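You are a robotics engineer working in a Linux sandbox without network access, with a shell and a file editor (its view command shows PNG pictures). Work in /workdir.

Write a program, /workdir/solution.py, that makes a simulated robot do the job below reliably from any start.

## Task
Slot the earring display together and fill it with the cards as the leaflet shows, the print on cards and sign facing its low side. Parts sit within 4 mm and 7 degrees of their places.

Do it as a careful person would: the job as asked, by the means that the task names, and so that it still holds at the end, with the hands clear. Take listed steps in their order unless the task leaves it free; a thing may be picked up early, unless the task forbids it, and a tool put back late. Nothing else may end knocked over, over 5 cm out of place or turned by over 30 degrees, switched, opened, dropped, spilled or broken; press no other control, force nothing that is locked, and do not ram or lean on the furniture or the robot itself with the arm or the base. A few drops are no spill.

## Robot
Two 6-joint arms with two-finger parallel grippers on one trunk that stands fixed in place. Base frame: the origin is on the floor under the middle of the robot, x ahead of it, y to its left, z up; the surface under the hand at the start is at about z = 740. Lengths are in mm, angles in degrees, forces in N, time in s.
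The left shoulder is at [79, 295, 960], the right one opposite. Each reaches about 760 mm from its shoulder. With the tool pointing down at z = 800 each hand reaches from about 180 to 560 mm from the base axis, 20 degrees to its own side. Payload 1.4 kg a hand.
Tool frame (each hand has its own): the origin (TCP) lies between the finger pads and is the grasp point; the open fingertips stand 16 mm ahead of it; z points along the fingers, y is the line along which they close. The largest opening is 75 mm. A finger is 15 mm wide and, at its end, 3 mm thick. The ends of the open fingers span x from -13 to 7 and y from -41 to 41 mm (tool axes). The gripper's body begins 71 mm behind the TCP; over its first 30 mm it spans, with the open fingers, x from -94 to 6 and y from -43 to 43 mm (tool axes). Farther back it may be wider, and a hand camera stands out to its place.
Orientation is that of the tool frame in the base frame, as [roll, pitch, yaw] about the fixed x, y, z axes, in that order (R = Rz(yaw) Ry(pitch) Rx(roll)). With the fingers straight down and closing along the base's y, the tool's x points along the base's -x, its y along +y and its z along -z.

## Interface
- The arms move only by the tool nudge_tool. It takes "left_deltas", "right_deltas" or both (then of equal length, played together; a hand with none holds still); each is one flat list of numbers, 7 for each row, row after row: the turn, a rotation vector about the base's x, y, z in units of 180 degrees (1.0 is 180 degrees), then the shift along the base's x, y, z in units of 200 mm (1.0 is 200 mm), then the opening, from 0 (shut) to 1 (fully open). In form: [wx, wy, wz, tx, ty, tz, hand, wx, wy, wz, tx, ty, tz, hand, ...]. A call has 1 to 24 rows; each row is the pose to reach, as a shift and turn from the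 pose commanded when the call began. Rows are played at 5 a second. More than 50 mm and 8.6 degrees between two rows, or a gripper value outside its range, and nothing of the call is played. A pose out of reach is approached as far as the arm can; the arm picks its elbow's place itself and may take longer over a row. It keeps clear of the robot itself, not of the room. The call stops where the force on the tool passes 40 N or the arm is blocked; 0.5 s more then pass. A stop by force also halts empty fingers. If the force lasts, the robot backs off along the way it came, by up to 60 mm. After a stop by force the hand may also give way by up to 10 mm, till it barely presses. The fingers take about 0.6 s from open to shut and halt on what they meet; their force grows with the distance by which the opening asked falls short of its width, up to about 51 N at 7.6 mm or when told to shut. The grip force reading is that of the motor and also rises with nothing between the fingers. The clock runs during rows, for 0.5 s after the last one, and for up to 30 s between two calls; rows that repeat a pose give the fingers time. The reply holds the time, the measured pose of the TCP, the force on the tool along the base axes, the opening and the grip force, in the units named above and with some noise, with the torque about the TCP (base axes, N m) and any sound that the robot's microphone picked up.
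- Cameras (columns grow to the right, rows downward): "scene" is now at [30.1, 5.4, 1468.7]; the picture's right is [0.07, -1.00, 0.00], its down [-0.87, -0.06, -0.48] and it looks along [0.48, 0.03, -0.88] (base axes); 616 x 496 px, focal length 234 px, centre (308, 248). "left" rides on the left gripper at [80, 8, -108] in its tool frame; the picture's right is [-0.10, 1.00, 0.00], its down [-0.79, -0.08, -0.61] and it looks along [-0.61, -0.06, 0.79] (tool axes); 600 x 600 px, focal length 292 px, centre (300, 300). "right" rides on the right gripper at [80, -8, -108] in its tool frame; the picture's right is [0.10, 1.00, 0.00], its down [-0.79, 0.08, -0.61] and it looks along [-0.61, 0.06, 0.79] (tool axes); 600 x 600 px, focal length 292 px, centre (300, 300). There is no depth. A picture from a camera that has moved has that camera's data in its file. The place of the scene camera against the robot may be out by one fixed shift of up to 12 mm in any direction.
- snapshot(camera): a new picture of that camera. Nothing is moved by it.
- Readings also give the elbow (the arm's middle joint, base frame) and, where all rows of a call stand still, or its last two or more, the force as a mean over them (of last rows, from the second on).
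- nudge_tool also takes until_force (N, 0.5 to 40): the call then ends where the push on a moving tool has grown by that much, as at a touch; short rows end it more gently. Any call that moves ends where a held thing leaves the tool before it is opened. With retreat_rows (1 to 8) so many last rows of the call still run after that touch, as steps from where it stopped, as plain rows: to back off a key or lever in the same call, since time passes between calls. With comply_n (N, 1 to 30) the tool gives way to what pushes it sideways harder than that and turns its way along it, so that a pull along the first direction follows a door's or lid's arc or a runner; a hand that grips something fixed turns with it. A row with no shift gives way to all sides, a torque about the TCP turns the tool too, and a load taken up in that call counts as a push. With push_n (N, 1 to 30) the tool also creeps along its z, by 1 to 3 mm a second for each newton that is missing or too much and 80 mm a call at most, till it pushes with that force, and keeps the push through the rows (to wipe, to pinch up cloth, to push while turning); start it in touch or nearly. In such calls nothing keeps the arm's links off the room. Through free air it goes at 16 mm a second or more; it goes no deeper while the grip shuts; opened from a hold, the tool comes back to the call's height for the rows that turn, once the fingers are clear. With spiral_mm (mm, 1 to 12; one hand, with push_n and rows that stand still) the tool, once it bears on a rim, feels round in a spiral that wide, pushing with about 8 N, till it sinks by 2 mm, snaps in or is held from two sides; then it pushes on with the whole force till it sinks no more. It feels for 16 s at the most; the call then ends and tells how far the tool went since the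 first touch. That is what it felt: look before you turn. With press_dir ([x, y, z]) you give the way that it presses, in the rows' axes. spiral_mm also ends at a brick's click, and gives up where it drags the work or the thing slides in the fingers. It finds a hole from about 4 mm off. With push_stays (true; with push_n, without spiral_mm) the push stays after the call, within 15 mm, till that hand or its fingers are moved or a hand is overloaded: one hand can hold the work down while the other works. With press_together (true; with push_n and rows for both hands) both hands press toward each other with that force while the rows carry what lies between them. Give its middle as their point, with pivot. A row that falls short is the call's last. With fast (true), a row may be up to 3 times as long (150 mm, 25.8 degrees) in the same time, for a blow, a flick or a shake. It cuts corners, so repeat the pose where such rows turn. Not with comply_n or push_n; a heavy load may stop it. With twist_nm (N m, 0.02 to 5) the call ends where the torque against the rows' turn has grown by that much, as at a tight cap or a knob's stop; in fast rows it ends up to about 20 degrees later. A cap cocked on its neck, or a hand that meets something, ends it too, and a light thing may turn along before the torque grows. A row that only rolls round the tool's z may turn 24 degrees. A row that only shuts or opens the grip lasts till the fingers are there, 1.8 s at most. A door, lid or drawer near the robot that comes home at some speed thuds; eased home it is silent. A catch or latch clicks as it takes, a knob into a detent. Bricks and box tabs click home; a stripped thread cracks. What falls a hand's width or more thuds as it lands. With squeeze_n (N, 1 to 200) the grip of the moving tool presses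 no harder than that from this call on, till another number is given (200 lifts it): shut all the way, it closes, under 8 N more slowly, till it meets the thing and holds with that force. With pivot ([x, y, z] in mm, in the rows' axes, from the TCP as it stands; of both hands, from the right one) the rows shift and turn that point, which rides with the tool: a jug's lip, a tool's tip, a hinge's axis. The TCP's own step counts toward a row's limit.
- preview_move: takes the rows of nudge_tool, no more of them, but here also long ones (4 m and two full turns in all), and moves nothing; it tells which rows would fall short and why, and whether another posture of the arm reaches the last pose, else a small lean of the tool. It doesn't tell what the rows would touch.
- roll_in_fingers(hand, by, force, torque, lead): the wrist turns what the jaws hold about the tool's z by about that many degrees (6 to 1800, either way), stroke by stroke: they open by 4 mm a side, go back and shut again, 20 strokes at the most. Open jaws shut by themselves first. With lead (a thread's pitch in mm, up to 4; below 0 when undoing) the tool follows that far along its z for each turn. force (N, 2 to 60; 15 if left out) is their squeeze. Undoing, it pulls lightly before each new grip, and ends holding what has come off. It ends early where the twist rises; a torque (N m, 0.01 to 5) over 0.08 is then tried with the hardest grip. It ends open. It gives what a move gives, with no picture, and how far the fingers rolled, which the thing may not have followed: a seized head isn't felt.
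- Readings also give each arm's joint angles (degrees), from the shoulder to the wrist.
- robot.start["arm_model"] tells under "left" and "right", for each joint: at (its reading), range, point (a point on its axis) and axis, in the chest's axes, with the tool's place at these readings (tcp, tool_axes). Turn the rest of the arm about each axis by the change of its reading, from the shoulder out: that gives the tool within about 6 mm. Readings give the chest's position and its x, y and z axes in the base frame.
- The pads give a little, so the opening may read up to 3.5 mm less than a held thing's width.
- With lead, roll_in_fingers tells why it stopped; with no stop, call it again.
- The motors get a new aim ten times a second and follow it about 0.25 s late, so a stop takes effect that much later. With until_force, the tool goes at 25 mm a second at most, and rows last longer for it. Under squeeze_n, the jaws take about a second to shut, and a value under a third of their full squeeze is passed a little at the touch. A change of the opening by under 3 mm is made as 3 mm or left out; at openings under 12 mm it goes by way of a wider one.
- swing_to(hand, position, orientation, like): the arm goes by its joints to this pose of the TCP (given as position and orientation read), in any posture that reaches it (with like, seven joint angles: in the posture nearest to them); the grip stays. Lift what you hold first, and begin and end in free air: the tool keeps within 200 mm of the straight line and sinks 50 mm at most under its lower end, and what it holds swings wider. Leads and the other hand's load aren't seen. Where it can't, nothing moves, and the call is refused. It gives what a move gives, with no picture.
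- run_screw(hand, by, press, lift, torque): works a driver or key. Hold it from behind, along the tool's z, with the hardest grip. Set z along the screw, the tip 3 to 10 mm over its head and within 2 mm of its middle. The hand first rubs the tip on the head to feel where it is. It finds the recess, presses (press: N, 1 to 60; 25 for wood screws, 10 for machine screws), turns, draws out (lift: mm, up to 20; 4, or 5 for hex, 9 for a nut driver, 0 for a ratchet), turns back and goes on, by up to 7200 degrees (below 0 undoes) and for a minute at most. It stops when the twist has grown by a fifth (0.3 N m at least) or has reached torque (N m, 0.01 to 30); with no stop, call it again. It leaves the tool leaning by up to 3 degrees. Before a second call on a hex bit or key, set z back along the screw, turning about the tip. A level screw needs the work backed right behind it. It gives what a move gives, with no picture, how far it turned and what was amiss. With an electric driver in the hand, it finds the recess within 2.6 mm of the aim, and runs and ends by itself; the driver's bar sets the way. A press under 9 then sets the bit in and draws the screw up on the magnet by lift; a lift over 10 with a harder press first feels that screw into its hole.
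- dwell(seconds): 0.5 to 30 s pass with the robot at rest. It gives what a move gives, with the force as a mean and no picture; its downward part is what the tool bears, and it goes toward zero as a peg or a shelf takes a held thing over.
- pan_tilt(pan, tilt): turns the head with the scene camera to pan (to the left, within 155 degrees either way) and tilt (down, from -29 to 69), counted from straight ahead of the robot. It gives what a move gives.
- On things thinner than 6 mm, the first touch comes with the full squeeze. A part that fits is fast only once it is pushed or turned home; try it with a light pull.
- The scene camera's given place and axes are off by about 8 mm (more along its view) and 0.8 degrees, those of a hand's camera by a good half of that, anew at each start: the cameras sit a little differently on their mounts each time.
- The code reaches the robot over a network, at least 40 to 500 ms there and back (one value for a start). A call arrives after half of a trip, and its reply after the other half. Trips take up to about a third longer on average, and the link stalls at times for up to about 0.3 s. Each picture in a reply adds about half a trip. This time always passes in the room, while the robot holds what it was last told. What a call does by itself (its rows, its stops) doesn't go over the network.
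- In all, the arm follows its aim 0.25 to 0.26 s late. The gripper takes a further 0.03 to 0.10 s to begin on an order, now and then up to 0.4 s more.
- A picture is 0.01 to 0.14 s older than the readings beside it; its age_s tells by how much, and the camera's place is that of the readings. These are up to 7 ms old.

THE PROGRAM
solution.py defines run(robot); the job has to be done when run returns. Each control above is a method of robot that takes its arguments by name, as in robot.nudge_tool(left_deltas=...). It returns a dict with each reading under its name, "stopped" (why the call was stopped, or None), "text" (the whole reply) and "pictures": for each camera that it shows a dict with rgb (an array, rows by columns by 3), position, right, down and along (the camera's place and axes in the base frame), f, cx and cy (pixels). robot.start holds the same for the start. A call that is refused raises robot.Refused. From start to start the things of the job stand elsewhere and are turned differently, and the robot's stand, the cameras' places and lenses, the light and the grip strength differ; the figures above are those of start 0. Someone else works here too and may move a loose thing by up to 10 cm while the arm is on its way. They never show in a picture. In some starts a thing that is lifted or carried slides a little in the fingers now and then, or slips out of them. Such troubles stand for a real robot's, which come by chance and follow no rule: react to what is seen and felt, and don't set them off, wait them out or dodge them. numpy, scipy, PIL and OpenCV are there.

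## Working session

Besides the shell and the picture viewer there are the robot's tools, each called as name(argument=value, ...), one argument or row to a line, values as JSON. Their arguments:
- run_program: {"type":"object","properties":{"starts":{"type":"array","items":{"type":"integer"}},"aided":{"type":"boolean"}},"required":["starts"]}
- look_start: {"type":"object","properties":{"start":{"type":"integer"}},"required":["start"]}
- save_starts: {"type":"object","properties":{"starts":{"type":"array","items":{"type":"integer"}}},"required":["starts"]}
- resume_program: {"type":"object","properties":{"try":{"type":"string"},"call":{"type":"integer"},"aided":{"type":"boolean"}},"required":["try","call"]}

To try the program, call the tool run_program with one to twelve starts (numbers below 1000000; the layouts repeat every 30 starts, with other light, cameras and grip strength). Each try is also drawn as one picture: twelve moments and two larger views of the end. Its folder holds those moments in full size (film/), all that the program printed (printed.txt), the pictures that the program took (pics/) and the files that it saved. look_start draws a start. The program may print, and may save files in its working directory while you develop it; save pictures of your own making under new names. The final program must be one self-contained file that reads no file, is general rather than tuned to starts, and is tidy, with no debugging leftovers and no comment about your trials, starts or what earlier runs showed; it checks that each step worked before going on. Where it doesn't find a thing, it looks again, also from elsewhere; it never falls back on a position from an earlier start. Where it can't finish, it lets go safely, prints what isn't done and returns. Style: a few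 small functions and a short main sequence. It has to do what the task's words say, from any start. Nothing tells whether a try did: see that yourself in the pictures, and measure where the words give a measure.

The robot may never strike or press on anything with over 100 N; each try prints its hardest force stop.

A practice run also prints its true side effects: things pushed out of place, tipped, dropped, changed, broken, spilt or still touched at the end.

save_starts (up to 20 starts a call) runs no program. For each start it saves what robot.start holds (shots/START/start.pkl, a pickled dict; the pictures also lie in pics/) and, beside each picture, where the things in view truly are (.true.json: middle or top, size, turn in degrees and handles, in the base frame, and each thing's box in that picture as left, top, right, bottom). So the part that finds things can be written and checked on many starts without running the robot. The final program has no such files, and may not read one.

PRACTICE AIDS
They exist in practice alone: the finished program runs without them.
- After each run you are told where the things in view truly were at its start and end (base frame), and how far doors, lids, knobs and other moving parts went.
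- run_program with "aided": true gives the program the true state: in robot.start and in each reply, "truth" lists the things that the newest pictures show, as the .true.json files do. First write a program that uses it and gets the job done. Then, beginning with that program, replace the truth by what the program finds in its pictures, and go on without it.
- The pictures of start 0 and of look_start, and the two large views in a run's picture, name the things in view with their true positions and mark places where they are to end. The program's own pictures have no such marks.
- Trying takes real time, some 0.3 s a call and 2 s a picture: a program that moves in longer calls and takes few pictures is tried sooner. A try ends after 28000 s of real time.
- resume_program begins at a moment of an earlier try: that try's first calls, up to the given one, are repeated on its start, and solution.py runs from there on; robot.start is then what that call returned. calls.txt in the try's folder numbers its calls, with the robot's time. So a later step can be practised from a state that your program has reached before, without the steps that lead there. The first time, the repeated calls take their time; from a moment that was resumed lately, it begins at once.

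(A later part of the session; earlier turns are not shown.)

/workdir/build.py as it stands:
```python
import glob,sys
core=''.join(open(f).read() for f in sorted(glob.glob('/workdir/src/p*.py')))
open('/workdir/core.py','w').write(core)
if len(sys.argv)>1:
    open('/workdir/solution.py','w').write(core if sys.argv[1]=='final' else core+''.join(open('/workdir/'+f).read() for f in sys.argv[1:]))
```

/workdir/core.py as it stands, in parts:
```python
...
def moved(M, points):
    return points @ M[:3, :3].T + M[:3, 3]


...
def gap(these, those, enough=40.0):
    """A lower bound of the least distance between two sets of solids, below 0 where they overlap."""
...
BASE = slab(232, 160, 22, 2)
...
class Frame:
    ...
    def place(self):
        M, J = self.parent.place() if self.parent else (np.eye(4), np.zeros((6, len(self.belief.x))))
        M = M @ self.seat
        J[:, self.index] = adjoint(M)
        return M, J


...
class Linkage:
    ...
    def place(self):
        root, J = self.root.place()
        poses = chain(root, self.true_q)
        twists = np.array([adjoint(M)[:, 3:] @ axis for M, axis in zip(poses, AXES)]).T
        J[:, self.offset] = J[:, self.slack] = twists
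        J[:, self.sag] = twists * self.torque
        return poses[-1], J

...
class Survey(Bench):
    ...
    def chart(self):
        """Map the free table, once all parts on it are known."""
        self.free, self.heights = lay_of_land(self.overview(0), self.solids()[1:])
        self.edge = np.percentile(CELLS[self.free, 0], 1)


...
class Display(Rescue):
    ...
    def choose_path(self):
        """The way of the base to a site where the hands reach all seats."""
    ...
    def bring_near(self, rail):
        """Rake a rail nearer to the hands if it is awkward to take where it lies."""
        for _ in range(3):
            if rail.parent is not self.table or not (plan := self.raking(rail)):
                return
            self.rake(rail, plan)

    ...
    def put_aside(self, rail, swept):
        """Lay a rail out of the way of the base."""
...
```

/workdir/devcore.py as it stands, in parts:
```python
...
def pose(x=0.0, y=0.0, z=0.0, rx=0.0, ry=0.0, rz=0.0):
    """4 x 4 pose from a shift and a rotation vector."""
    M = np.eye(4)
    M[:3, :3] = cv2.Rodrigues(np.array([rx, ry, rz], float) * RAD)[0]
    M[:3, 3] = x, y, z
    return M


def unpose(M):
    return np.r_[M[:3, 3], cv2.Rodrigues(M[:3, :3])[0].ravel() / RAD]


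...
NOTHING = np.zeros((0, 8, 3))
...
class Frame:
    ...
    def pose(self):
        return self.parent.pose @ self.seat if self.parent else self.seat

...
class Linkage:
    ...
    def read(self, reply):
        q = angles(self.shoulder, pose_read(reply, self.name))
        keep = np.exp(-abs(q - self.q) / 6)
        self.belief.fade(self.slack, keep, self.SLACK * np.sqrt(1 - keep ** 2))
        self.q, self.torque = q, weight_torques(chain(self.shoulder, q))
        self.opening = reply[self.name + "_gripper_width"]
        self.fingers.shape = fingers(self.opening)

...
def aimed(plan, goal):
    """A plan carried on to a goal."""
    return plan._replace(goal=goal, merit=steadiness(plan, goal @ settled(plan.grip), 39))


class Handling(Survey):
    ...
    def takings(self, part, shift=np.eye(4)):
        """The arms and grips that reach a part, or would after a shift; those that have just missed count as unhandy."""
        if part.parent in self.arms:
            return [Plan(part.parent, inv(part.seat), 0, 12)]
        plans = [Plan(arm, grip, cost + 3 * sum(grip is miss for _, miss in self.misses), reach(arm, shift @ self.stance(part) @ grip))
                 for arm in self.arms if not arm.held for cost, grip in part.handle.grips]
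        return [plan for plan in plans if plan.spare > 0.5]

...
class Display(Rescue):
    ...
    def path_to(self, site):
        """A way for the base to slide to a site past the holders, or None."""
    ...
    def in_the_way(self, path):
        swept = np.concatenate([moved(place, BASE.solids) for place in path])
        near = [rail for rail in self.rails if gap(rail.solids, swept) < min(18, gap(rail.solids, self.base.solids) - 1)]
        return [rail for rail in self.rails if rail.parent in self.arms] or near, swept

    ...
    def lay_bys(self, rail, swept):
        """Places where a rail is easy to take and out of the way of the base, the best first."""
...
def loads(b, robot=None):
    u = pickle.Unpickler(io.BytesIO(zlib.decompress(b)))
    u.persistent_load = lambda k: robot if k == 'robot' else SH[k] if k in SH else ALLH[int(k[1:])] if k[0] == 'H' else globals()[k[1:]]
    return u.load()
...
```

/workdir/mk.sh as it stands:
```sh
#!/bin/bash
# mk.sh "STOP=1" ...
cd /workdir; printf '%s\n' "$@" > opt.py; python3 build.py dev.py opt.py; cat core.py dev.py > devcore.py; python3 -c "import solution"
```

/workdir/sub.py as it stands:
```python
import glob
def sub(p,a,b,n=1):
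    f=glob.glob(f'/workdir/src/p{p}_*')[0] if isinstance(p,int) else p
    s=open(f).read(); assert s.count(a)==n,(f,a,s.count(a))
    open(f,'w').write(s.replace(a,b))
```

```bash
cd /workdir && cat src/p7_handling.py
```

```text
# ---------------------------------------------------------------- taking and setting in parts

def grips(spots, tilts, frames=(np.eye(4),)):
    """Tool poses on a board's faces, tilted in its plane, each with how unhandy it is."""
    return [(cost + abs(tilt) / 20 + abs(frame[2, 1]) * 5, frame @ pose(x, 0, z, rz=flip) @ pose(ry=180 - tilt * np.cos(flip * RAD)))
            for frame in frames for x, z, cost in spots for tilt in tilts for flip in (0, 180)]


# how a part is held: the grips; the fingers' gap, open and shut; their force; how far they bear down on what it lies on
Handle = namedtuple("Handle", "grips opening width force sink", defaults=(200, 0))
HANDLES = {
    SIDE: Handle(grips([(22, 88, 0), (25, 95, 0.5), (15, 82, 0.5), (32, 86, 0.5)], (25, 32, 39, 46, 53))
                 + grips([(62, 168, 9), (-8, 58, 9), (-52, 31, 9)], (0, -20, 20, -40, 40)), 20, 6),
    RAIL: Handle(grips([(x, z, abs(x) / 25 + z - 20) for x in (0, -30, 30, -60, 60) for z in (20, 23)],
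                       (0, -15, 15, -28, 28, -40, 40))
                 + grips([(x, 13, 7 + abs(x) / 25) for x in (0, -50, 50)], (0, -25, 25),
                         [pose(z=7.5 + abs(lean) / 6, rx=lean) for lean in (-27, -20, -12, 12, 20, 27)]), 32, 18),
    CARD: Handle(grips([(0, 59, 0)], (0, -10, 10, -20, 20, -30, 30, -38, 38)), 16, 1.5),
    SIGN: Handle(grips([(x, 42, abs(x) / 25) for x in (0, -25, 25, -50, 50)], (0, -12, 12, -24, 24, -36, 36, -48, 48)), 16, 3),
    BASE: Handle(grips([(x, 29, abs(x) / 40) for x in (0, -40, 40)], (0, -20, 20, -35, 35),
                       [pose(112, rz=90), pose(-112, rz=-90)]), 22, 12.5)}
Plan = namedtuple("Plan", "arm grip cost spare goal merit", defaults=(None, 0))
# how a part goes in: how deep, with what force; and along and across its slot, the play and the height of the rim
Joint = namedtuple("Joint", "depth force play rims")
JOINTS = {SIDE: Joint(14.5, 11, (0.9, 0.8), (14.5, 14.5)), RAIL: Joint(10.5, 7, (1.5, 0.8), (4, 7)),
          CARD: Joint(10, 5, (0.9, 0.9), (10, 10)), SIGN: Joint(14, 5, (12, 0.8), (14, 14))}
# where to try a part next that has not gone in, along and across its slot
NUDGES = [(0, 0), (0, 0), (0, 0.8), (0, -0.8), (1.0, 0), (-1.0, 0)]
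DOWN = np.array([0, 0, -1.0])


class Seat:
    """Where a part of some shape belongs: on one thing or across two."""

    def __init__(self, shape, bearers, place):
        self.shape, self.bearers, self.place, self.mends = shape, bearers, place, 0
        self.depth, self.force, self.play, self.rims = map(np.array, JOINTS[shape])
        self.parent = bearers[0] if len(bearers) == 1 else bearers[0].parent
        self.anchors = list({self.parent.bearer, *bearers})
        self.span = min(shape.size[0] / 2, 100)

    @property
    def pose(self):
        if len(self.bearers) == 1:
            return self.parent.pose @ self.place
        a, b = ((side.pose @ self.place)[:3, 3] for side in self.bearers)
        along = unit(b - a)
        across = unit(np.cross(self.parent.pose[:3, 2], along))
        middle = (a + b) / 2
        if self.shape is SIGN:
            middle = middle - along * moved(inv(self.parent.pose), middle)[0] / 2
        return np.r_[np.c_[along, across, np.cross(along, across), middle], [(0, 0, 0, 1)]]

    def goals(self):
        return [self.pose @ pose(rz=turn) for turn in ((0, 180) if self.shape is RAIL else (0,))]

    def offset(self, part):
        return unpose(inv(self.pose) @ part.pose)

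    def ends(self, part):
        """The two ends of a part's foot, and how far each is off its place, in the seat's axes."""
        feet = np.array([(-self.span, 0, 0), (self.span, 0, 0)])
        ends, places = moved(part.pose, feet), moved(self.pose, feet)
        if self.shape is RAIL:
            places = np.array([(side.pose @ self.place)[:3, 3] for side in self.bearers])
        return ends, (ends - places) @ self.pose[:3, :3]

    def height(self, part):
        """How far the higher end of a part is from being home."""
        return self.ends(part)[1][:, 2].max()

    def entered(self, part):
        """Is a part in its slot, if perhaps not quite home?"""
        return abs(self.height(part)) < (4.4 if self.shape in (RAIL, SIGN) else 2.2) and abs(self.offset(part)[1]) < 4

    def holds(self, part):
        """Does a part sit right? An end that pressing does not keep down may stand a little higher."""
        high = min(2.2 + 0.7 * self.mends, 4.4)
        return abs(self.height(part)) < high and (abs(self.offset(part)) < (2.8, 2.5, 2.8, 6, 3, 3)).all()

    def easing(self, part, play, force):
        """Light pushes that slide the ends of a part off the rims that they are caught on; none if they are not."""
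        ends, offs = self.ends(part)
        caught = (offs[:, 2:] > self.rims - 2) & (abs(offs[:, :2]) > play * self.play)
        if not caught.any():
            return []
        worst = np.argmax(abs(offs[:, 0]) * caught[:, 0])
        shares = caught / np.maximum(caught.sum(0), 1)
        shares[:, 0] = caught[:, 0] & (np.arange(2) == worst)
        sideways = -force * (np.sign(offs[:, :2]) * shares) @ self.pose[:3, :2].T
        return [(ends[caught.any(1)].mean(0), 2.5 * DOWN), *zip(ends, sideways)]


def reach(arm, tool):
    """How many degrees the joints have to spare at a tool pose and a little over it."""
    spare = arm.leeway(arm.joints(tool))
    return spare if spare < 0 else min(spare, arm.leeway(arm.joints(raised(tool, 28))), 12)


def settled(grip):
    """A grip once it has shut: leaning fingers roll a part square to themselves."""
    face = grip[abs(grip[:3, 1]).argmax(), :3]
    axis = np.array([face[2], 0, -face[0]]) * np.sign(face[1])
    return grip @ pose(0, 0, 13.5, *unit(axis) * np.arcsin(norm(axis)) / RAD) @ pose(z=-13.5)


def upside(part):
    """Points all over what faces up of a part."""
    points, areas = skin(part.shape.solids)
    return moved(part.pose, points[unit(areas) @ part.pose[2, :3] > 0.55])


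def steadiness(plan, tool, least=0):
    """How good a plan is at a tool pose; a stretched arm is not steady, and its elbow needs a least bend."""
    spare, elbow = min(plan.spare, reach(plan.arm, tool)), plan.arm.joints(tool)[2]
    return spare / 2 - plan.cost - max(66 - elbow, 0) / 8 if spare >= 0.5 and elbow > least else -99


def aimed(plan, goal):
    """A plan carried on to a goal."""
    return plan._replace(goal=goal, merit=steadiness(plan, goal @ settled(plan.grip), 39))


class Handling(Survey):
    """Takes parts from where they are to their seats."""

    def __init__(self, robot):
        super().__init__(robot)
        for part in [self.base, self.sign] + self.sides + self.rails + self.cards:
            part.handle = HANDLES[part.shape]
        self.misses = []

    def stance(self, part):
        """The pose by which a part is taken; one that stands in its place rights itself in the fingers."""
        return part.pose if part.parent is self.floor else level(part.pose)

    def takings(self, part, shift=np.eye(4)):
        """The arms and grips that reach a part, or would after a shift; those that have just missed count as unhandy."""
        if part.parent in self.arms:
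            return [Plan(part.parent, inv(part.seat), 0, 12)]
        plans = [Plan(arm, grip, cost + 3 * sum(grip is miss for _, miss in self.misses), reach(arm, shift @ self.stance(part) @ grip))
                 for arm in self.arms if not arm.held for cost, grip in part.handle.grips]
        return [plan for plan in plans if plan.spare > 0.5]

    def bare_way(self, arm, part, place, tool):
        """The way of the open hand from a part at a place out to free air, and the room on it."""
        solids = moved(place, part.shape.solids) if part is not self.base else NOTHING
        clear = self.clearance(arm, [part], solids, alone=True)
        return self.way_out(arm, clear, tool, jaws(part.handle.opening))

    def laden_way(self, arm, part, place, tool):
        """The way of the hand with a part from over a place out to free air, and the room on it.

        A fallen part may rub along what it leans on.
        """
        solids = part.shape.solids - 0.04 * (part.parent is self.floor) * (part.shape.solids - part.shape.solids.mean((0, 1)))
        hand = np.concatenate([jaws(part.handle.width), moved(inv(tool) @ place, solids)])
        return self.way_out(arm, self.clearance(arm, [part], alone=True), tool, hand, 20)

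    def roomiest(self, part, plans):
        """The best of some plans, counting the room for the hand at both ends, with and without the part; or None."""
        here, others, best = self.stance(part), self.solids(part), None
        between = np.array([block((-8, 6), (-part.handle.opening / 2, part.handle.opening / 2), (-10, 15))])
        for plan in sorted((plan for plan in plans if plan.merit > -99), key=lambda plan: -plan.merit):
            room, need, ends = 8, max(best.merit - plan.merit, 0) if best else 0, []
            if plan.goal is not None:
                ends.append((plan.goal, plan.goal @ settled(plan.grip)))
            if part.parent not in self.arms:
                ends.append((here, here @ plan.grip))
                room *= room > need and gap(moved(here @ plan.grip, between), others) > -1.5
            for way in (self.bare_way, self.laden_way)[:1 if plan.goal is None and part in self.seats else 2]:
                for place, tool in ends:
                    if room > need:
                        room = min(room, way(plan.arm, part, place, tool)[1])
            if room > need:
                best = plan._replace(merit=plan.merit + room)
        return best

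    def plan(self, part, goals, takings=None):
        """The best way of holding a part on its way to one of these poses, or None."""
        return self.roomiest(part, [aimed(plan, goal) for plan in takings or self.takings(part) for goal in goals])

    def hold(self, part, near):
        """The best way of holding a part where it is, near a point, and squarely if it is in its seat; or None."""
        tools = [(plan, self.stance(part) @ plan.grip) for plan in self.takings(part) if part not in self.seats or abs(plan.grip[2, 1]) < 0.01]
        return self.roomiest(part, [plan._replace(merit=steadiness(plan, tool) - norm(tool[:2, 3] - near[:2]) / 8) for plan, tool in tools])

    def merit(self, part, seat):
        plan = self.plan(part, seat.goals())
        return plan.merit if plan else -99

    def withdraw(self, arm, part):
        """Open the fingers and take them away from a part."""
        arm.grip(part.handle.opening)
        way = self.bare_way(arm, part, part.pose, arm.pose)[0]
        arm.follow(way[1:] if way else [arm.joints(raised(arm.pose, height)) for height in (10, 25, 40)], pace=16)
        arm.claim = NOTHING

    def pinch(self, arm, part, place, grip, over):
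        """From a shift over a part's place, put the fingers round it and shut them; False if it is not between them."""
        handle, goal = part.handle, raised(place, -part.handle.sink) @ grip
        arm.hover(pose(*over) @ place, grip, (1.5, 1.0, 2.5, 1, 1, 1), up=over)
        arm.pull(goal)
        if (arm.pose - place @ grip)[:3, 3] @ unit(over) > (0 if handle.sink else 1.5):
            arm.pull(goal)
        off = unpose(inv(arm.pose) @ part.pose @ grip) * (1, 0, 1, 0, 1, 0)
        try:
            arm.grip(0, handle.force)
        except Stopped:  # the other hand may lose the part to this one
            arm.grip(0, handle.force)
        self.touch(part.bearer, 4)
        if not max(handle.width - 2.5, SHUT) < arm.opening < handle.width * 1.04 + 0.5:
            return False
        part.put(arm, pose(*off) @ inv(settled(grip)), (1.3 + 8 * abs(grip[2, 1])) * PINCHED)
        arm.held, arm.empty, self.misses = part, max(handle.width - 4, SHUT), []
        return True

    def close_on(self, part, plan):
        """Go to a part and take hold of it; False if it is not there."""
        arm, grip, bearer = plan.arm, plan.grip, part.bearer
        self.misses.append((part.handle, grip))
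        way = self.bare_way(arm, part, self.stance(part), self.stance(part) @ grip)[0]
        if way is None:
            return False
        arm.grip(part.handle.opening)
        self.travel(arm, way[-1], way)
        if not self.confirm(arm, bearer):
            return False
        way = self.bare_way(arm, part, self.stance(part), self.stance(part) @ grip)[0] or way
        if len(way) > 4:
            arm.follow(way[:2:-1], pace=16)
            if not self.confirm(arm, bearer):
                return False
        place = pose(*0.6 * ((part.pose - self.stance(part)) @ grip)[:3, 3]) @ self.stance(part)
        if not self.pinch(arm, part, place, grip, (arm.tool(way[2]) - arm.tool(way[0]))[:3, 3]):
            self.withdraw(arm, part)
        return arm.held is part

    def lift(self, arm, part):
        rise = [arm.joints(raised(arm.pose, height)) for height in (4, 10, 25, 45)]
        arm.follow(rise[:2] + (self.laden_way(arm, part, part.pose, arm.pose)[0] or rise[2:]), pace=12)

    def take(self, part, goals):
        """Lift a part so that it can go to one of these poses; gives the arm and that pose."""
        for _ in range(4):
            plan = self.plan(part, goals())
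            if plan is None:
                raise Trouble(f"the {part.name} is out of reach")
            arm = plan.arm
            if not arm.held and self.close_on(part, plan):
                self.seats.pop(part, None)
                self.lift(arm, part)
            if arm.held:
                return arm, plan.goal
        if part.parent is not self.table:
            self.misses = []
            self.drop(part)
        raise Trouble(f"the {part.name} could not be taken")

    def carry(self, arm, part, goal):
        """Bring a held part to the free air by a pose; gives the way on from there."""
        tool = goal @ inv(part.seat)
        way = self.laden_way(arm, part, goal, tool)[0] or [arm.joints(raised(tool, rise)) for rise in (20, 26)]
        if arm.leeway(way[1]) < -2:
            raise Trouble(f"the place of the {part.name} is out of reach")
        self.travel(arm, way[-1], way)
        arm.claim = arm.body(way[0], arm.hand)
        part.doubt(3 * PINCHED)
        return way[:0:-1]

    def release(self, arm, part, parent):
        arm.relax()
        if parent is self.table:
            part.put(parent, self.lying(part.pose), ROUGH)
        else:
            part.put(parent, inv(parent.pose) @ part.pose, 1.5 * SLOTTED[part.shape])
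        arm.held = None
        self.withdraw(arm, part)

    def inspect(self, arm, part):
        """See from both hands how a part stands on the display or to it; False if either is not made out."""
        self.touch(self.base, 0.7)
        part.doubt(self.slack(part))
        found = [self.look(view) for view in [self.view(eye) for eye in (self.other(arm), arm)]]
        return all(max(shares[thing] or 0 for shares in found) > 0.33 for thing in (part, self.base))

    def behold(self, arm, part, seat, elsewhere=False):
        """Bring the other hand to where it sees a part at its seat, and inspect it."""
        eye = self.other(arm)
        for bearer in seat.bearers:
            if elsewhere and bearer in self.seats:
                bearer.doubt(HEAVED)
        for attempt in range(4):
            self.watch(eye, part, seat.anchors, elsewhere or attempt > 0)
            if self.inspect(arm, part):
                return
            part.doubt(5 * self.slack(part))
            before = self.base.pose
            if self.locate(self.view(eye), self.base) and norm((self.base.pose - before)[:3, 3]) > 10:
                raise Trouble("the display has been moved")
        if part.shape in (CARD, SIGN) and part is not arm.held:
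            self.drop(part)
        raise Trouble(f"the {part.name} cannot be made out")

    def bear(self, arm, part, pushes, sink=0.0):
        """Push on a part, ease off, and see what came of it."""
        with contextlib.suppress(Stopped):
            arm.press(*pushes, sink=sink)
        arm.press((arm.pose[:3, 3], DOWN))
        self.inspect(arm, part)

    def press_home(self, arm, part, seat, point):
        """Ease a part into its slot and press on a point of it, ever harder, until it is seen to be home."""
        eases, presses, play = [1.5, 2.7, 3.9, 3.9], [1, 1.7, 2.3, 2.3], 1
        while presses and abs(seat.ends(part)[1][:, 1]).max() < 6 and abs(seat.offset(part)[0]) < 6:
            if eases and seat.easing(part, play, 0):
                self.bear(arm, part, seat.easing(part, play, eases.pop(0)))
            elif seat.easing(part, 1.3, 0) or (play < 1 and seat.offset(part)[2] > seat.depth - 2):
                break
            else:
                pushes = self.steadying(part, seat) + [(point, seat.force * presses.pop(0) * DOWN)]
                self.bear(arm, part, pushes, sink=max(seat.offset(part)[2], 0))
                play = 0.5
                if seat.height(part) < 1.6:
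                    break

    def lean(self):
        """How far the two sides lean along the base, on average."""
        return np.mean([(inv(self.base.pose) @ side.pose)[0, 2] for side in self.sides]) / RAD

    def steadying(self, part, seat):
        """The push along a rail that keeps the sides from leaning towards its high end as that is pressed down."""
        heights = seat.ends(part)[1][:, 2]
        if part.shape is not RAIL or np.ptp(heights) < 1.5 or heights.min() > 1.5:
            return []
        high = np.sign(heights[1] - heights[0])
        force = min(250 / (part.pose - self.base.pose)[2, 3] * np.clip(1 + high * self.lean() / 0.8, 0, 1.3), 4.8)
        return [(part.pose[:3, 3], 2 * DOWN - high * force * self.base.pose[:3, 0])]

    def square(self, arm, rail):
        """Push the sides upright by the held top rail, keeping it down meanwhile."""
        for attempt in range(5):
            lean, point = self.lean(), rail.pose[:3, 3]
            if abs(lean) < 0.5:
                return
            for side in self.sides:
                side.doubt((0, 0, 0, 1, 0, 0))
            force = min(3 + 2 * abs(lean) + 1.3 * attempt, 10)
            self.bear(arm, rail, [(point, 14 * DOWN), (point, -np.sign(lean) * force * self.base.pose[:3, 0])])

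    def centre(self, arm, seat):
        """Slide the held sign along its notches to the middle."""
        for _ in range(6):
            off = seat.offset(self.sign)[0]
            if abs(off) < 1.2:
                return
            arm.pull(pose(*-off * seat.pose[:3, 0]) @ raised(arm.pose, -0.5), pace=3)
            self.inspect(arm, self.sign)

    def lift_out(self, arm, part, seat):
        arm.relax()
        arm.follow([arm.joints(raised(arm.pose, rise)) for rise in np.linspace(2, seat.depth + 14 - seat.offset(part)[2], 5)], pace=10)
        part.doubt(3 * PINCHED)

    def insert(self, arm, part, seat):
        """Lower a held part at its seat until it goes in, and press it home."""
        for attempt, nudge in enumerate(NUDGES):
            self.behold(arm, part, seat, elsewhere=attempt > 0)
            if any(bearer in self.seats and self.seats[bearer].height(bearer) > 4.4 for bearer in seat.bearers):
                raise Trouble(f"what is to bear the {part.name} has come loose")
            arm.hover(raised(seat.pose, seat.depth + 6), inv(part.seat), 3)
            self.inspect(arm, part)
            aim = seat.pose @ pose(*nudge)
            arm.hover(raised(aim, seat.depth + 4.5), inv(part.seat), (0.7, 0.6, 3, 1.0, 0.6, 1.5), seat.span)
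            arm.pull(raised(aim, seat.depth - 8) @ inv(part.seat), pace=3)
            self.inspect(arm, part)
            self.press_home(arm, part, seat, part.pose[:3, 3])
            if seat.entered(part):
                return
            self.lift_out(arm, part, seat)
        raise Trouble(f"the {part.name} does not go in")

    def fit_in(self, part, seat):
        """Take a part to its seat, anew if it has slid in the fingers on the way, and set it in."""
        for _ in range(3):
            arm, goal = self.take(part, seat.goals)
            if goal[:3, 0] @ seat.pose[:3, 0] < 0:
                part.turn(pose(rz=180))
            way, grip = self.carry(arm, part, seat.pose), part.seat
            if not self.inspect(arm, part):
                self.behold(arm, part, seat)
            if (abs(unpose(inv(part.seat) @ grip)) < 5).all():
                break
        arm.follow(way, pace=16)
        self.insert(arm, part, seat)
        self.seats[part] = seat
        self.leave(arm, part)
        self.mend()

    def leave(self, arm, part):
        """Let go of a part that has been set in."""
        if part is self.rails[0]:
            self.square(arm, part)
        if part is self.sign:
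            self.centre(arm, self.seats[part])
        self.release(arm, part, self.seats[part].parent)
        if not self.inspect(arm, part):
            self.behold(arm, part, self.seats[part])

    def fingertip(self, part, strokes):
        """For the first stroke on a part that shut fingers can follow: the arm, its tool poses, and its way out from the first."""
        clears = {arm: self.clearance(arm, [part], alone=True) for arm in self.arms if not arm.held}
        for stroke in strokes:
            options = []
            for yaw, tilt, roll in self.random.uniform((-180, 0, -180), (180, 55, 180), (60, 3)):
                turn = pose(rz=yaw) @ pose(ry=180 - tilt) @ pose(rz=roll)
                tip = min(moved(turn, jaws(0)).reshape(-1, 3), key=lambda corner: corner[2])
                tools = [pose(*point - tip) @ turn for point in stroke]
                for arm, clear in clears.items():
                    spare = min(reach(arm, tools[0]), reach(arm, tools[-1]))
                    if spare > 3 and (room := min(min(clear(arm.joints(raised(tool, 4)), jaws(0)) for tool in tools), 6)) > 1.5:
                        options.append((spare / 2 + room - tilt / 20, arm, tools))
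            for _, arm, tools in sorted(options, key=lambda option: -option[0])[:3]:
                ways = [self.way_out(arm, clears[arm], tool, jaws(0), 8)[0] for tool in (tools[0], tools[-1])]
                if all(ways):
                    return arm, tools, ways
        raise Trouble(f"the {part.name} is out of reach")

    def tamp(self, part, seat, high):
        """Press a part home with shut fingers, on its top near a point."""
        arm, (tool,), (way, _) = self.fingertip(part, [[top] for top in sorted(upside(part), key=lambda top: norm((top - high)[:2]))[:25]])
        arm.grip(0)
        self.travel(arm, way[-1], way)
        before = part.pose
        self.behold(arm, part, seat)
        tool = part.pose @ inv(before) @ tool
        arm.follow(way[::-1], pace=12)
        arm.hover(raised(tool, 5), np.eye(4), 1.5)
        arm.pull(tool, pace=3)
        for share in (1, 1.7, 2.3):
            if seat.height(part) > 1.6:
                self.bear(arm, part, [(tool[:3, 3] + 16 * tool[:3, 2], share * seat.force * DOWN)], sink=seat.height(part))
        arm.relax()
        arm.follow(way, pace=12)

    def reseat(self, part):
        """Press a part home again, by itself or by what stands on it; or else take it out and set it in anew."""
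        seat, load = self.seats[part], [other for other in self.seats if part in self.seats[other].bearers]
        high = moved(part.pose, np.clip(-100 * seat.offset(part)[4], -seat.span, seat.span) * np.eye(3)[0])
        plans = [(plan.merit + other.shape.size[1] ** 0.5, other, plan)
                 for other in [part] + load if (plan := self.hold(other, high)) and plan.merit > -6]
        if not plans:
            seat.mends += 1
            return self.tamp(part, seat, high)
        _, handle, plan = max(plans, key=lambda p: p[0])
        if self.close_on(handle, plan):
            arm = plan.arm
            self.behold(arm, part, seat)
            if seat.height(part) > 1.6:
                self.press_home(arm, part, seat, arm.pose[:3, 3])
            seat.mends += 1
            if not (load or seat.holds(part) or part.shape in (RAIL, SIGN) and seat.entered(part)):
                del self.seats[part]
                self.lift_out(arm, part, seat)
                self.insert(arm, part, seat)
                self.seats[part] = seat
            self.leave(arm, handle)

    def mend(self):
        """See to it that all parts that have been set in sit right."""
        for _ in range(6):
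            faulty = [part for part, seat in self.seats.items() if not seat.holds(part)]
            if not faulty:
                return
            self.behold(self.right, faulty[0], self.seats[faulty[0]], elsewhere=True)
            if not self.seats[faulty[0]].holds(faulty[0]):
                self.reseat(faulty[0])
        raise Trouble(f"the {faulty[0].name} does not sit right")
```

```bash
cd /workdir && ./mk.sh STOP=99 >/dev/null; cat > t508.py <<'E'
from devcore import *
import time
d=loads(open('runs/048_start508/ckr163.z','rb').read())[0]
d.site=pose(377.4,-1.9,740.2,rz=-94.7)
path=d.path_to(d.site)
rails,swept=d.in_the_way(path)
r=rails[0]
print(r.parent is d.right, np.round(unpose(inv(r.seat)),1))
for sw in (swept,NOTHING):
    t=time.time()
    pl=d.lay_bys(r,sw)
    print(len(pl), time.time()-t)
    print([np.round(unpose(p)[[0,1,5]]).tolist() for p in pl[:10]])
    a=np.array([unpose(p)[[0,1,5]] for p in pl]); print(a.min(0),a.max(0))
    ok=[aimed(d.takings(r)[0],p).merit for p in pl]
    print(np.sum(np.array(ok)>-99), max(ok), time.time()-t)
E
OMP_NUM_THREADS=1 python3 t508.py; python3 build.py final
```

```text
True [  57.6    0.    19.3    0.  -164.6    0. ]
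2045 3.8599979877471924
[[372.0, -332.0, 1.0], [427.0, -331.0, -0.0], [411.0, -330.0, -1.0], [426.0, -326.0, -1.0], [413.0, -326.0, -3.0], [411.0, -325.0, -3.0], [412.0, -322.0, 1.0], [373.0, -322.0, 1.0], [427.0, -324.0, -3.0], [365.0, 278.0, 63.0]]
[ 312.62 -332.11 -179.68] [599.59 557.56 179.11]
16 6.0 4.208365440368652
1969 3.586092472076416
[[371.0, -326.0, 179.0], [321.0, -191.0, 78.0], [308.0, -198.0, 71.0], [305.0, -204.0, 72.0], [301.0, -229.0, -73.0], [308.0, -192.0, 72.0], [404.0, -325.0, 180.0], [327.0, -178.0, 79.0], [321.0, -176.0, 75.0], [305.0, -196.0, 72.0]]
[ 272.73 -326.42 -179.88] [597.06 552.07 180.  ]
180 6.0 3.9030001163482666
```

```bash
cd /workdir && cat src/p8_rescue.py
```

```text
# ---------------------------------------------------------------- parts that slip out of the fingers

def rims(spots, leans):
    """Tool poses on a board's faces at points (x, z, outward angle) of its rim, leaning out of its plane."""
    return [(2 + abs(tilt) / 20 + abs(lean) / 6, pose(x, 0, z, ry=angle + tilt) @ pose(rx=lean) @ pose(z=2 + abs(lean) / 4, rz=flip) @ pose(ry=180))
            for x, z, angle in spots for tilt in (0, -25, 25, -50, 50) for lean in leans for flip in (0, 180)]


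def across(spots, depth, faces=(90, -90)):
    """Tool poses at points (x, z, angle) of a lying board that close in its plane, their tips some way behind its middle."""
    return [(4 + abs(tilt) / 8, pose(x, 0, z, ry=angle) @ pose(rx=face) @ pose(z=abs(tilt) / 10 - depth, rz=flip) @ pose(ry=tilt) @ pose(z=16, ry=180))
            for x, z, angle in spots for face in faces for tilt in (0, -12, 12, -24, 24) for flip in (0, 180)]


LEANS = (0, -18, 18, -36, 36)
# a card that lies print up is taken by its studs; print down it rests on them, and is held very lightly by its edges
STUDS = Handle(across([(0, 28.7, 90)], -0.75, [90]), 36, 27, 5, 2.5)
EDGES = Handle(across([(0, z, 90) for z in (29, 17, 41)], 1.5, [-90]), 52, 42, 2, 1)
ENDS = Handle([(cost + 4, grip) for cost, grip in across([(x, 29, 0) for x in (0, -11, 11)], 1.5, [-90])], 68, 58, 2, 1)
HOLDS = {CARD: [Handle(rims([(0, 58, 0), (0, 0, 180)] + [(x * a, z, x * angle) for x in (-1, 1) for a, z, angle in
                                                      ((21, 9, 90), (21, 49, 90), (24, 61, 45), (24, -3, 135))], LEANS), 14, 1.5), STUDS, EDGES, ENDS],
         SIGN: [Handle(rims([(x, z, a) for x in (0, -50, 50) for z, a in ((44, 0), (0, 180))] + [(108, 22, 90), (-108, 22, -90)], LEANS), 16, 3),
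                Handle(across([(x, 22, 0) for x in (0, -35, 35, -70, 70)], 1.5), 56, 44, 8, 2.5)],
         SIDE: [Handle(rims([(x, 0, 180) for x in (-30, 20)] + [(70, z, 90) for z in (30, 80, 140)] + [(-70, 18, -90), (-24, 66, -45), (20, 96, -45), (54, 140, -90)], LEANS), 20, 6),
                Handle(across([(-24, 33, 0)], 3), 75, 66, 200, 2), Handle(across([(42, 80, 90)], 3), 68, 56, 200, 2),
                Handle(across([(62, 115, 90), (62, 145, 90)], 3), 30, 16, 200, 2)],
         RAIL: [Handle([(cost + 1, turn @ grip) for turn in MARKS[RAIL].turns for cost, grip in HANDLES[RAIL].grips], 32, 18)]}


def middle(part):
    return part.solids.mean((0, 1))


def mismatch(these, those):
    """How far the worst corner of some solids is from all corners of others."""
    return norm(these.reshape(-1, 1, 3) - those.reshape(-1, 3), axis=2).min(1).max()


def elbow_room(grip, opening, other, width):
    """The room between a hand that comes to a grip on a part and a hand that holds it by another."""
    coming, holding = (np.concatenate([jaws(wide), PALM]) for wide in (opening, width))
    return min(distance(moved(grip @ pose(z=-back), coming), moved(other, holding)) for back in (0, 30, 60))


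@contextlib.contextmanager
def handled(part, handle):
    """Count a part as held in another way for a while."""
    former, part.handle = part.handle, handle
    try:
        yield
    finally:
        part.handle = former


class Rescue(Handling):
    """Finds a part that has fallen, and gets it back into a good grip."""

    def __init__(self, robot):
        super().__init__(robot)
        self.goals, self.taken, self.oriented, self.lost = {}, {}, True, []

    def orient(self, view, part):
        """Count a part the way round that its mark shows."""
        if part.shape in MARKS:
            mark, solids = MARKS[part.shape], np.concatenate([self.screens(view.camera), part.solids])
            contrasts = [contrast(view, moved(part.pose @ turn, mark.lines), solids) for turn in mark.turns]
            scores = [0 if c is None else c / mark.least - 1 for c in contrasts]
            if max(scores) > 0.2 or not self.oriented:
                part.turn(mark.turns[np.argmax(scores)])
                self.oriented = bool(max(scores) > 0.2)

    def find_fallen(self, part):
        """Look from the head and from the hands until two views agree on how a part lies."""
        self.things = [thing for thing in self.things if thing is not part]
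        near, clues, fitted, tops = middle(part), [], False, skyline(self.solids()[1:])
        guesses = [raised(part.pose, -drop) for drop in range(0, 160, 4)] + [raised(self.taken.get(part, part.pose), rise) for rise in (0, 3, 6, 10)]
        ground, around = (grown(self.free, -9) > 0) & (CELLS[..., 0] > self.edge + 10), grown(self.free, 30) > 0
        alike = [thing.solids for thing in self.things if thing.colour == part.colour]
        below = raised(part.pose, tops[cell_of(near)] - part.solids[..., 2].min())

        def allowed(points):
            return (norm((points - near)[:, :2], axis=1) < 280) & around[cell_of(points)] & (points[:, 2] < TABLE_Z + 215)
        for attempt in range(9):
            if attempt % 3 == 1 and not fitted:
                part.put(self.floor, inv(self.floor.pose) @ below, ROUGHLY)
            eye = sorted(self.arms, key=lambda arm: norm(arm.shoulder[:3, 3] - middle(part)))[attempt % 4 == 3]
            with contextlib.suppress(Trouble):
                if attempt:
                    self.watch(eye, part, elsewhere=True)
            view = self.view(eye) if attempt else self.overview(0)
            self.look(view)
            clues.append(Clue(view, part.colour, self.screens(view.camera), np.concatenate([NOTHING, *alike]), ground))
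            place = likeliest(clues, part.shape, guesses + [part.pose], allowed, tops, self.random)
            if place is None or any(mismatch(moved(place, part.shape.solids), solids) < 6 for solids in alike):
                continue
            agreed = fitted and mismatch(moved(place, part.shape.solids), part.solids) < 8 + part.shape.size.max() / 15
            if agreed:
                part.doubt(ROUGHLY / 4)
            else:
                part.put(self.floor, inv(self.floor.pose) @ place, ROUGHLY)
                self.oriented = part.shape not in MARKS
            guesses.append(place)
            fitted = attempt > 0 and (fit(view, part, np.concatenate([self.screens(view.camera), part.solids])) or 0) > 0.42
            if fitted:
                self.orient(view, part)
                if agreed:
                    return self.things.append(part)
        part.put(self.floor, inv(self.floor.pose) @ below, ROUGHLY)
        raise Trouble(f"the {part.name} has fallen out of sight")

    def confirm(self, arm, thing):
        if thing.parent is not self.floor:
            return super().confirm(arm, thing)
        self.look(self.view(arm))
        return True

    def lift(self, arm, part):
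        self.taken[part] = part.pose
        super().lift(arm, part)

    def drags(self, part):
        """Strokes that would drag a fallen part past the other things to more room and nearer to a hand, the best first."""
        others, solids, tops, shifts = self.solids(part), part.solids + (0, 0, 2), upside(part), []
        least = min(gap(solids, others), 3) - 1
        for turn, far in self.random.uniform((0, 20), (2 * np.pi, 130), (300, 2)):
            shift = far * np.array([np.cos(turn), np.sin(turn), 0])
            end = solids + shift
            if self.free[cell_of(end)].all() and end[..., 0].min() > self.edge + 25:
                if all(gap(solids + shift * share, others) > least for share in np.linspace(0, 1, 12)):
                    stretch = min(norm((middle(part) + shift - arm.shoulder[:3, 3])[:2]) for arm in self.arms)
                    shifts.append((gap(end - (0, 0, 20), others) / 2 - abs(stretch - 340) / 4, shift))
        for _, shift in sorted(shifts, key=lambda s: -s[0])[:40]:
            top = max(self.random.choice(tops, 3), key=lambda top: (top - middle(part)) @ shift / 3 - norm(np.cross(top - middle(part), shift)))
            yield np.linspace(top, top + shift, 8)

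    def stir(self, part):
        """Drag a fallen part elsewhere by a fingertip."""
        arm, tools, ways = self.fingertip(part, self.drags(part))
        arm.grip(0)
        self.travel(arm, ways[0][-1], ways[0])
        arm.follow(ways[0][::-1], pace=12)
        arm.follow([arm.joints(raised(tool, -7)) for tool in tools[:1] + tools], pace=6)
        part.put(self.floor, inv(self.floor.pose) @ tools[-1] @ inv(tools[0]) @ part.pose, ROUGHLY)
        arm.follow(ways[1], pace=12)

    def take_up(self, part):
        """Lift a fallen part by the best hold that it offers; if that fails, move it."""
        options = []
        for part.handle in [HANDLES[part.shape]] * self.oriented + HOLDS[part.shape]:
            direct = part.handle is HANDLES[part.shape] and self.plan(part, self.goals.get(part, []))
            if plan := direct or self.hold(part, middle(part)):
                options.append((plan.merit + 8 * bool(direct) - 3 * sum(handle is part.handle for handle, _ in self.misses), plan, part.handle))
        if not options or len(self.misses) > 2:
            self.misses = []
            self.stir(part)
            raise Trouble(f"the {part.name} has fallen where it cannot be gripped")
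        _, plan, part.handle = max(options, key=lambda option: option[0])
        if not self.close_on(part, plan):
            raise Trouble(f"the {part.name} could not be picked up")
        self.lift(plan.arm, part)

    def postures(self, arm, low, high):
        """Random joint angles that hold a part with its middle in a box, each with the part's place."""
        part = arm.held
        for spot, turn in zip(self.random.uniform(low, high, (6000, 3)), Rotation.random(6000, self.random)):
            place = pose(*spot, *turn.as_rotvec(degrees=True)) @ pose(*-part.shape.solids.mean((0, 1)))
            q = arm.joints(place @ inv(part.seat))
            if arm.leeway(q) > 10:
                yield q, place

    def meetings(self, arm):
        """The postures in the free air between the arms, over the table."""
        clear, hand, nearest = self.clearance(arm, alone=True), arm.hand, max(self.edge + 60, 280)
        return [(q, place) for q, place in self.postures(arm, (nearest, -120, 900), (nearest + 150, 120, 1080)) if clear(q, hand) > FREE + 10]

    def lay_down(self, arm):
        """Lay what a hand holds on a free spot of the table, as flat as it can."""
        part, clear, places = arm.held, self.clearance(arm, alone=True), []
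        for _, place in self.postures(arm, (200, -450, 790), (560, 450, 810)):
            place = raised(place, self.table.pose[2, 3] + 3 - moved(place, part.shape.solids)[..., 2].min())
            solids, q = moved(place, part.shape.solids), arm.joints(place @ inv(part.seat))
            if self.free[cell_of(solids)].all() and arm.leeway(q) > 3 and clear(q, jaws(part.handle.opening)) > 2:
                places.append((min(gap(solids, self.solids()), 30) - solids[..., 2].mean(), place))
        if not places:
            raise Trouble(f"there is no room to lay the {part.name} down")
        goal = max(places, key=lambda p: p[0])[1]
        arm.follow(self.carry(arm, part, goal), pace=16)
        arm.pull(raised(goal, -2) @ inv(part.seat), pace=4)
        self.release(arm, part, self.floor)

    def show(self, arm, part):
        """Hold a part up to the other hand's camera, till it is clear how it sits in the fingers."""
        eye = self.other(arm)
        for _ in range(5):
            normal = np.array([0, -1, 0]) if self.oriented else MARKS[part.shape].normal
            wanted = unit(np.array([-0.2, np.sign(eye.shoulder[1, 3]), 0.5]))

            def handiness(meeting):
                facing = meeting[1][:3, :3] @ normal @ wanted
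                return (abs(facing) if self.oriented else facing) - norm(meeting[0] - arm.true_q) / 300
            self.travel(arm, max(self.meetings(arm), key=handiness)[0])
            part.doubt(ROUGHLY)
            self.look(self.view(arm))
            self.watch(eye, part, elsewhere=True, front=None if self.oriented else part.pose[:3, :3] @ normal)
            view = self.view(eye)
            if (self.look(view)[part] or 0) > 0.4:
                self.orient(view, part)
                if self.oriented:
                    return
        raise Trouble(f"the {part.name} cannot be made out")

    def finals(self, arm, part):
        """The grips with which an arm can bring a part to its goal, the best first."""
        with handled(part, HANDLES[part.shape]):
            plans = [self.plan(part, self.goals[part], takings=[Plan(arm, grip, cost, 12)]) for cost, grip in part.handle.grips]
        return [plan.grip for plan in sorted(filter(None, plans), key=lambda plan: -plan.merit)]

    def next_holds(self, giver, part):
        """Holds for the other hand: first those that take a part to its goal, then those that leave the giver such a one."""
        good, finals = HANDLES[part.shape], self.finals(giver, part)
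        rim = HOLDS[part.shape][0]

        def free(grip):
            return elbow_room(grip, good.opening, inv(part.seat), giver.opening + 10)
        yield from ((good, grip) for grip in self.finals(self.other(giver), part) if free(grip) > 5)
        holds = [(room - cost, handle, grip) for handle in (good, rim) for cost, grip in handle.grips
                 if abs(grip[2, 1]) + abs(grip[0, 1]) < 0.01 and (room := min(free(grip), 12)) > 5]
        merits = [merit + max((min(elbow_room(final, good.opening, grip, good.opening), 12) * 3 for final in finals[::1 + len(finals) // 6]), default=0)
                  + self.random.random() for merit, _, grip in holds]
        yield from (holds[k][1:] for k in np.argsort(merits)[::-1])

    def transfer(self, giver, part):
        """The hold for the other hand on a held part, and the joint angles at which to offer it."""
        taker, hand = self.other(giver), np.concatenate([jaws(HANDLES[part.shape].opening), PALM])
        meetings, clear = self.meetings(giver), self.clearance(taker, alone=True)
        for handle, grip in self.next_holds(giver, part):
            best = 0, None
            for q, place in meetings:
                ends = [taker.joints(place @ grip @ pose(z=-back)) for back in (0, 70)]
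                merit = min(*map(taker.leeway, ends), giver.leeway(q), 25) - norm(q - giver.true_q) / 40
                if merit > best[0] and min(clear(end, hand) for end in ends) > FREE:
                    bodies = taker.body(ends[0], NOTHING), giver.body(q, NOTHING)
                    apart = min(gap(bodies[0][-2:], bodies[1], 60), gap(bodies[0], bodies[1][-2:], 60))
                    best = max(best, (merit - (60 - apart) / 3 if apart > 25 else 0, q), key=lambda b: b[0])
            if best[1] is not None:
                return handle, grip, best[1]
        raise Trouble(f"the {part.name} cannot be handed over")

    def hand_over(self, part):
        """Pass a part to the other hand."""
        giver, taker, former = part.parent, self.other(part.parent), part.handle
        self.show(giver, part)
        handle, grip, offer = self.transfer(giver, part)
        self.travel(giver, offer)
        taker.grip(handle.opening)
        self.travel(taker, taker.joints(part.pose @ grip @ pose(z=-70)), stay=True)
        for back in (45, 24):
            part.doubt(ROUGHLY / 4)
            for eye in (giver, taker):
                self.look(self.view(eye))
            taker.follow([taker.joints(part.pose @ grip @ pose(z=-back))], pace=12)
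        self.look(self.view(taker))
        with handled(part, handle):
            taken = self.pinch(taker, part, part.pose, grip, -20 * (part.pose @ grip)[:3, 2])
        leaving, part.handle = (giver, handle) if taken else (taker, former)
        leaving.held = None
        leaving.grip(max(former.opening, handle.opening))
        leaving.follow([leaving.joints(leaving.pose @ pose(z=-back)) for back in range(10, 71, 15)], pace=12)
        self.travel(leaving, leaving.rest, stay=True)
        part.doubt(3 * PINCHED)

    def regrip(self, part):
        """Get a held part into a grip with which it can go to its goal."""
        for _ in range(5):
            if part.handle is HANDLES[part.shape] and self.plan(part, self.goals[part]):
                return
            self.hand_over(part)
        raise Trouble(f"there is no good grip on the {part.name}")

    def take(self, part, goals):
        self.goals[part] = goals()
        if part.parent in self.arms:
            self.regrip(part)
        return super().take(part, goals)

    def retrieve(self, part):
        """Get a fallen part back into a hand; a rail that lies as it did at first is left there."""
        if part.parent is self.floor:
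            self.find_fallen(part)
            if part.shape is RAIL and self.oriented and part.pose[2, 2] > 0.99 and middle(part)[2] < TABLE_Z + 13:
                part.handle = HANDLES[RAIL]
                return part.put(self.table, self.lying(part.pose), ROUGH)
            self.take_up(part)
        if part in self.goals:
            self.regrip(part)

    def astray(self):
        """The parts that have fallen or are in a hand, but for those given up."""
        parts = self.sides + self.rails + self.cards + [self.sign]
        return [part for part in parts if part.parent in (self.floor, *self.arms) and part not in self.lost]

    def get_clear(self, arm):
        """Find out what a hand still holds, let go of what is not loose, and rise to free air."""
        part, arm.claim, arm.held = arm.held, NOTHING, None
        arm.rebase()
        if part is self.base or part in self.seats:
            self.release(arm, part, self.seats[part].parent if part in self.seats else self.table)
        elif part and arm.opening < arm.empty:
            self.drop(part)
            arm.grip(part.handle.opening)
        else:
            arm.held = part
        if self.clearance(arm, alone=True)(arm.true_q, arm.hand) < FREE:
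            with contextlib.suppress(Stopped):
                arm.follow([arm.joints(raised(arm.pose, rise)) for rise in (5, 15, 30)], pace=12)

    def recover(self):
        """After a mishap: get the hands clear, find all that may have moved, and retrieve what has fallen."""
        for arm in self.arms:
            self.get_clear(arm)
        view = self.overview(0)
        shares = self.look(view)
        for thing in [self.base, self.stand, self.holder] + self.rails:
            if thing.parent is self.table and (shares.get(thing) or 0) < 0.4 and not self.locate(view, thing):
                self.search(thing)
                view = self.overview(0)
        for part in self.astray():
            self.retrieve(part)
```

```bash
cd /workdir && cp -r src src_048 && cat > e1.py <<'E'
from sub import sub
sub(9,'''        swept = np.concatenate([moved(place, BASE.solids) for place in path])
        near = [rail for rail in self.rails if gap(rail.solids, swept) < min(18, gap(rail.solids, self.base.solids) - 1)]
        return [rail for rail in self.rails if rail.parent in self.arms] or near, swept
''','''        swept = np.concatenate([moved(place, BASE.solids) for place in path])
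        return [rail for rail in self.rails if gap(rail.solids, swept) < min(18, gap(rail.solids, self.base.solids) - 1)], swept
''')
sub(9,'''        """Lay a rail out of the way of the base."""
        self.bring_near(rail)
        places = self.lay_bys(rail, swept)
''','''        """Lay a rail out of the way of the base; one that is in a hand already may at worst go to any free place."""
        self.bring_near(rail)
        places = self.lay_bys(rail, swept) + (self.lay_bys(rail, NOTHING) if rail.parent in self.arms else [])
''')
sub(9,'''        self.chart()
        for rail in self.rails:
            self.bring_near(rail)
        path = self.site is not None and self.path_to(self.site) or self.choose_path()
''','''        self.chart()
        path = self.site is not None and self.path_to(self.site)
        for rail in (arm.held for arm in self.arms if arm.held):
            self.put_aside(rail, self.in_the_way(path)[1] if path else NOTHING)
        for rail in self.rails:
            self.bring_near(rail)
        path = path or self.choose_path()
''')
E
python3 e1.py; grep -n "INJECTED\|TROUBLE\|transfer\|hand_over\|find_fallen\|STOPPED\|hold card" runs/048_start148/log.txt | cut -c1-200 | head -50; ls runs/048_start148/ck*
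```

```text
80:   STOPPED 127 INJECTED (right hand): left the tool [453.8 16.1 931.7]
81:  TROUBLE the right arm was stopped: INJECTED (right hand): left the tool
92: 146 t352 find_fallen side mid[445.4 -69.2 774.2] x[10.0 -0.8 0.0] y[0.1 2.1 9.8] z[-0.8 -9.7 2.1] orientedTrue cpu4
110: 164 t400 transfer right goodTrue [25.0 0.0 95.0] tilt39 flip0 q[31.0, 25.0, 101.0, 17.0, 61.0, 36.0]
122: 192 t472 hand_over side now left cpu9
212:   STOPPED 356 INJECTED (left hand): left the tool [409.8 297.1 859.6]
213:  TROUBLE the left arm was stopped: INJECTED (left hand): left the tool
224: 374 t782 find_fallen rail mid[387.6 314.3 749.4] x[-5.4 -8.4 -0.1] y[-8.4 5.4 -0.1] z[0.1 0.0 -10.0] orientedFalse cpu4
252: 413 t870 transfer left goodTrue [30.0 0.0 20.0] tilt0 flip0 q[-5.0, 24.0, 88.0, 73.0, -52.0, -94.0] cpu4
263: 439 t940 hand_over rail now right cpu16
423:   STOPPED 738 INJECTED (left hand): left the tool [527.4 179.5 914.4]
424:  TROUBLE the left arm was stopped: INJECTED (left hand): left the tool
438: 761 t1522 find_fallen red card mid[492.8 188.1 750.3] x[5.2 -8.0 -3.0] y[0.7 -3.2 9.5] z[-8.5 -5.1 -1.1] orientedFalse cpu5
446:  TROUBLE the red card has fallen where it cannot be gripped
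458: 788 t1593 find_fallen red card mid[496.8 181.2 744.6] x[3.0 -9.5 -0.3] y[0.1 -0.2 10.0] z[-9.5 -3.0 0.0] orientedFalse cpu3
474: 807 t1643 transfer left goodFalse [-22.8 0.0 8.2] tilt115 flip0 q[-25.0, 17.0, 107.0, 38.0, -29.0, -92.0]
485: 830 t1692 hand_over red card now right cpu6
491: 837 t1707 transfer right goodTrue [0.0 0.0 59.0] tilt30 flip0 q[57.0, 8.0, 104.0, 24.0, -5.0, -32.0]
503: 862 t1763 hand_over red card now left cpu4
637:   STOPPED 1111 INJECTED (left hand): left the tool [553.3 394.2 825.8]
638:  TROUBLE the left arm was stopped: INJECTED (left hand): left the tool
650:  TROUBLE no way to look at the yellow card
658: 1141 t2243 find_fallen yellow card mid[553.0 393.9 774.7] x[-2.8 9.6 0.1] y[9.6 2.8 0.3] z[0.3 0.1 -10.0] orientedFalse cpu8
695:  TROUBLE the yellow card cannot be made out
710: 1215 t2415 transfer left goodFalse [-25.4 0.0 -4.4] tilt135 flip1 q[-36.0, -31.0, 150.0, -16.0, -19.0, 54.0]
721: 1239 t2472 hand_over yellow card now right cpu8
722:  TROUBLE the yellow card has slipped out
746:  TROUBLE the yellow card has fallen out of sight
764: 1308 t2664 find_fallen yellow card mid[409.1 49.0 763.9] x[-9.8 1.9 0.0] y[-0.0 -0.2 -10.0] z[-1.9 -9.8 0.2] orientedTrue cpu8
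771:  TROUBLE the yellow card is out of reach
787: 1335 t2750 find_fallen yellow card mid[409.2 49.5 762.8] x[-9.8 1.8 0.0] y[-0.0 0.0 -10.0] z[-1.8 -9.8 0.0] orientedFalse cpu8
792:  TROUBLE the yellow card is out of reach
808: 1361 t2834 find_fallen yellow card mid[408.6 49.8 763.1] x[-9.8 1.8 0.4] y[-0.4 -0.2 -10.0] z[-1.8 -9.8 0.3] orientedTrue cpu7
815:  TROUBLE the yellow card is out of reach
828:   STOPPED 1385 INJECTED (left hand): left the tool [381.5 329.2 951.6]
829:  TROUBLE the left arm was stopped: INJECTED (left hand): left the tool
840: 1404 t2939 find_fallen yellow card mid[362.1 394.1 745.1] x[9.0 4.4 -0.0] y[-0.0 0.1 10.0] z[4.4 -9.0 0.1] orientedFalse cpu3
856: 1424 t2988 transfer left goodTrue [0.0 0.0 59.0] tilt-20 flip1 q[-29.0, 42.0, 67.0, 73.0, -46.0, -44.0]
867: 1448 t3041 hand_over yellow card now right cpu4
1025:  TROUBLE a card is missing
1044: 1791 t3612 find_fallen yellow card mid[410.2 48.7 761.8] x[-9.8 1.9 0.4] y[-0.4 -0.0 -10.0] z[-1.9 -9.8 0.1] orientedTrue cpu9
1051:  TROUBLE the yellow card is out of reach
1068: 1818 t3692 find_fallen yellow card mid[409.8 49.9 763.2] x[-9.9 1.7 -0.1] y[0.1 -0.2 -10.0] z[-1.7 -9.9 0.2] orientedTrue cpu6
1075:  TROUBLE the yellow card is out of reach
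1098:  TROUBLE the yellow card has fallen out of sight
1120: 1893 t3907 find_fallen yellow card mid[408.7 49.4 766.8] x[-9.9 1.5 -0.4] y[0.5 0.6 -10.0] z[-1.5 -9.9 -0.6] orientedTrue cpu13
1127:  TROUBLE the yellow card is out of reach
1146: 1923 t3997 find_fallen yellow card mid[409.3 49.0 764.3] x[-9.9 1.7 0.1] y[-0.1 0.2 -10.0] z[-1.7 -9.9 -0.2] orientedFalse cpu9
1151:  TROUBLE the yellow card is out of reach
1165: 1946 t4068 find_fallen yellow card mid[409.8 49.1 763.0] x[-9.8 1.7 0.1] y[-0.1 -0.2 -10.0] z[-1.7 -9.8 0.2] orientedFalse cpu5
runs/048_start148/ck01.z
runs/048_start148/ck02.z
runs/048_start148/ck03.z
runs/048_start148/ck04.z
runs/048_start148/ck05.z
runs/048_start148/ck06.z
runs/048_start148/ck07.z
runs/048_start148/ckfail.z
runs/048_start148/ckr1111.z
runs/048_start148/ckr1189.z
runs/048_start148/ckr1240.z
runs/048_start148/ckr127.z
runs/048_start148/ckr1280.z
runs/048_start148/ckr1308.z
runs/048_start148/ckr1335.z
runs/048_start148/ckr1361.z
runs/048_start148/ckr1385.z
runs/048_start148/ckr1759.z
runs/048_start148/ckr1791.z
runs/048_start148/ckr1818.z
runs/048_start148/ckr1859.z
runs/048_start148/ckr1893.z
runs/048_start148/ckr1923.z
runs/048_start148/ckr1946.z
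runs/048_start148/ckr1984.z
runs/048_start148/ckr2024.z
runs/048_start148/ckr2064.z
runs/048_start148/ckr2099.z
runs/048_start148/ckr356.z
runs/048_start148/ckr738.z
runs/048_start148/ckr768.z
```

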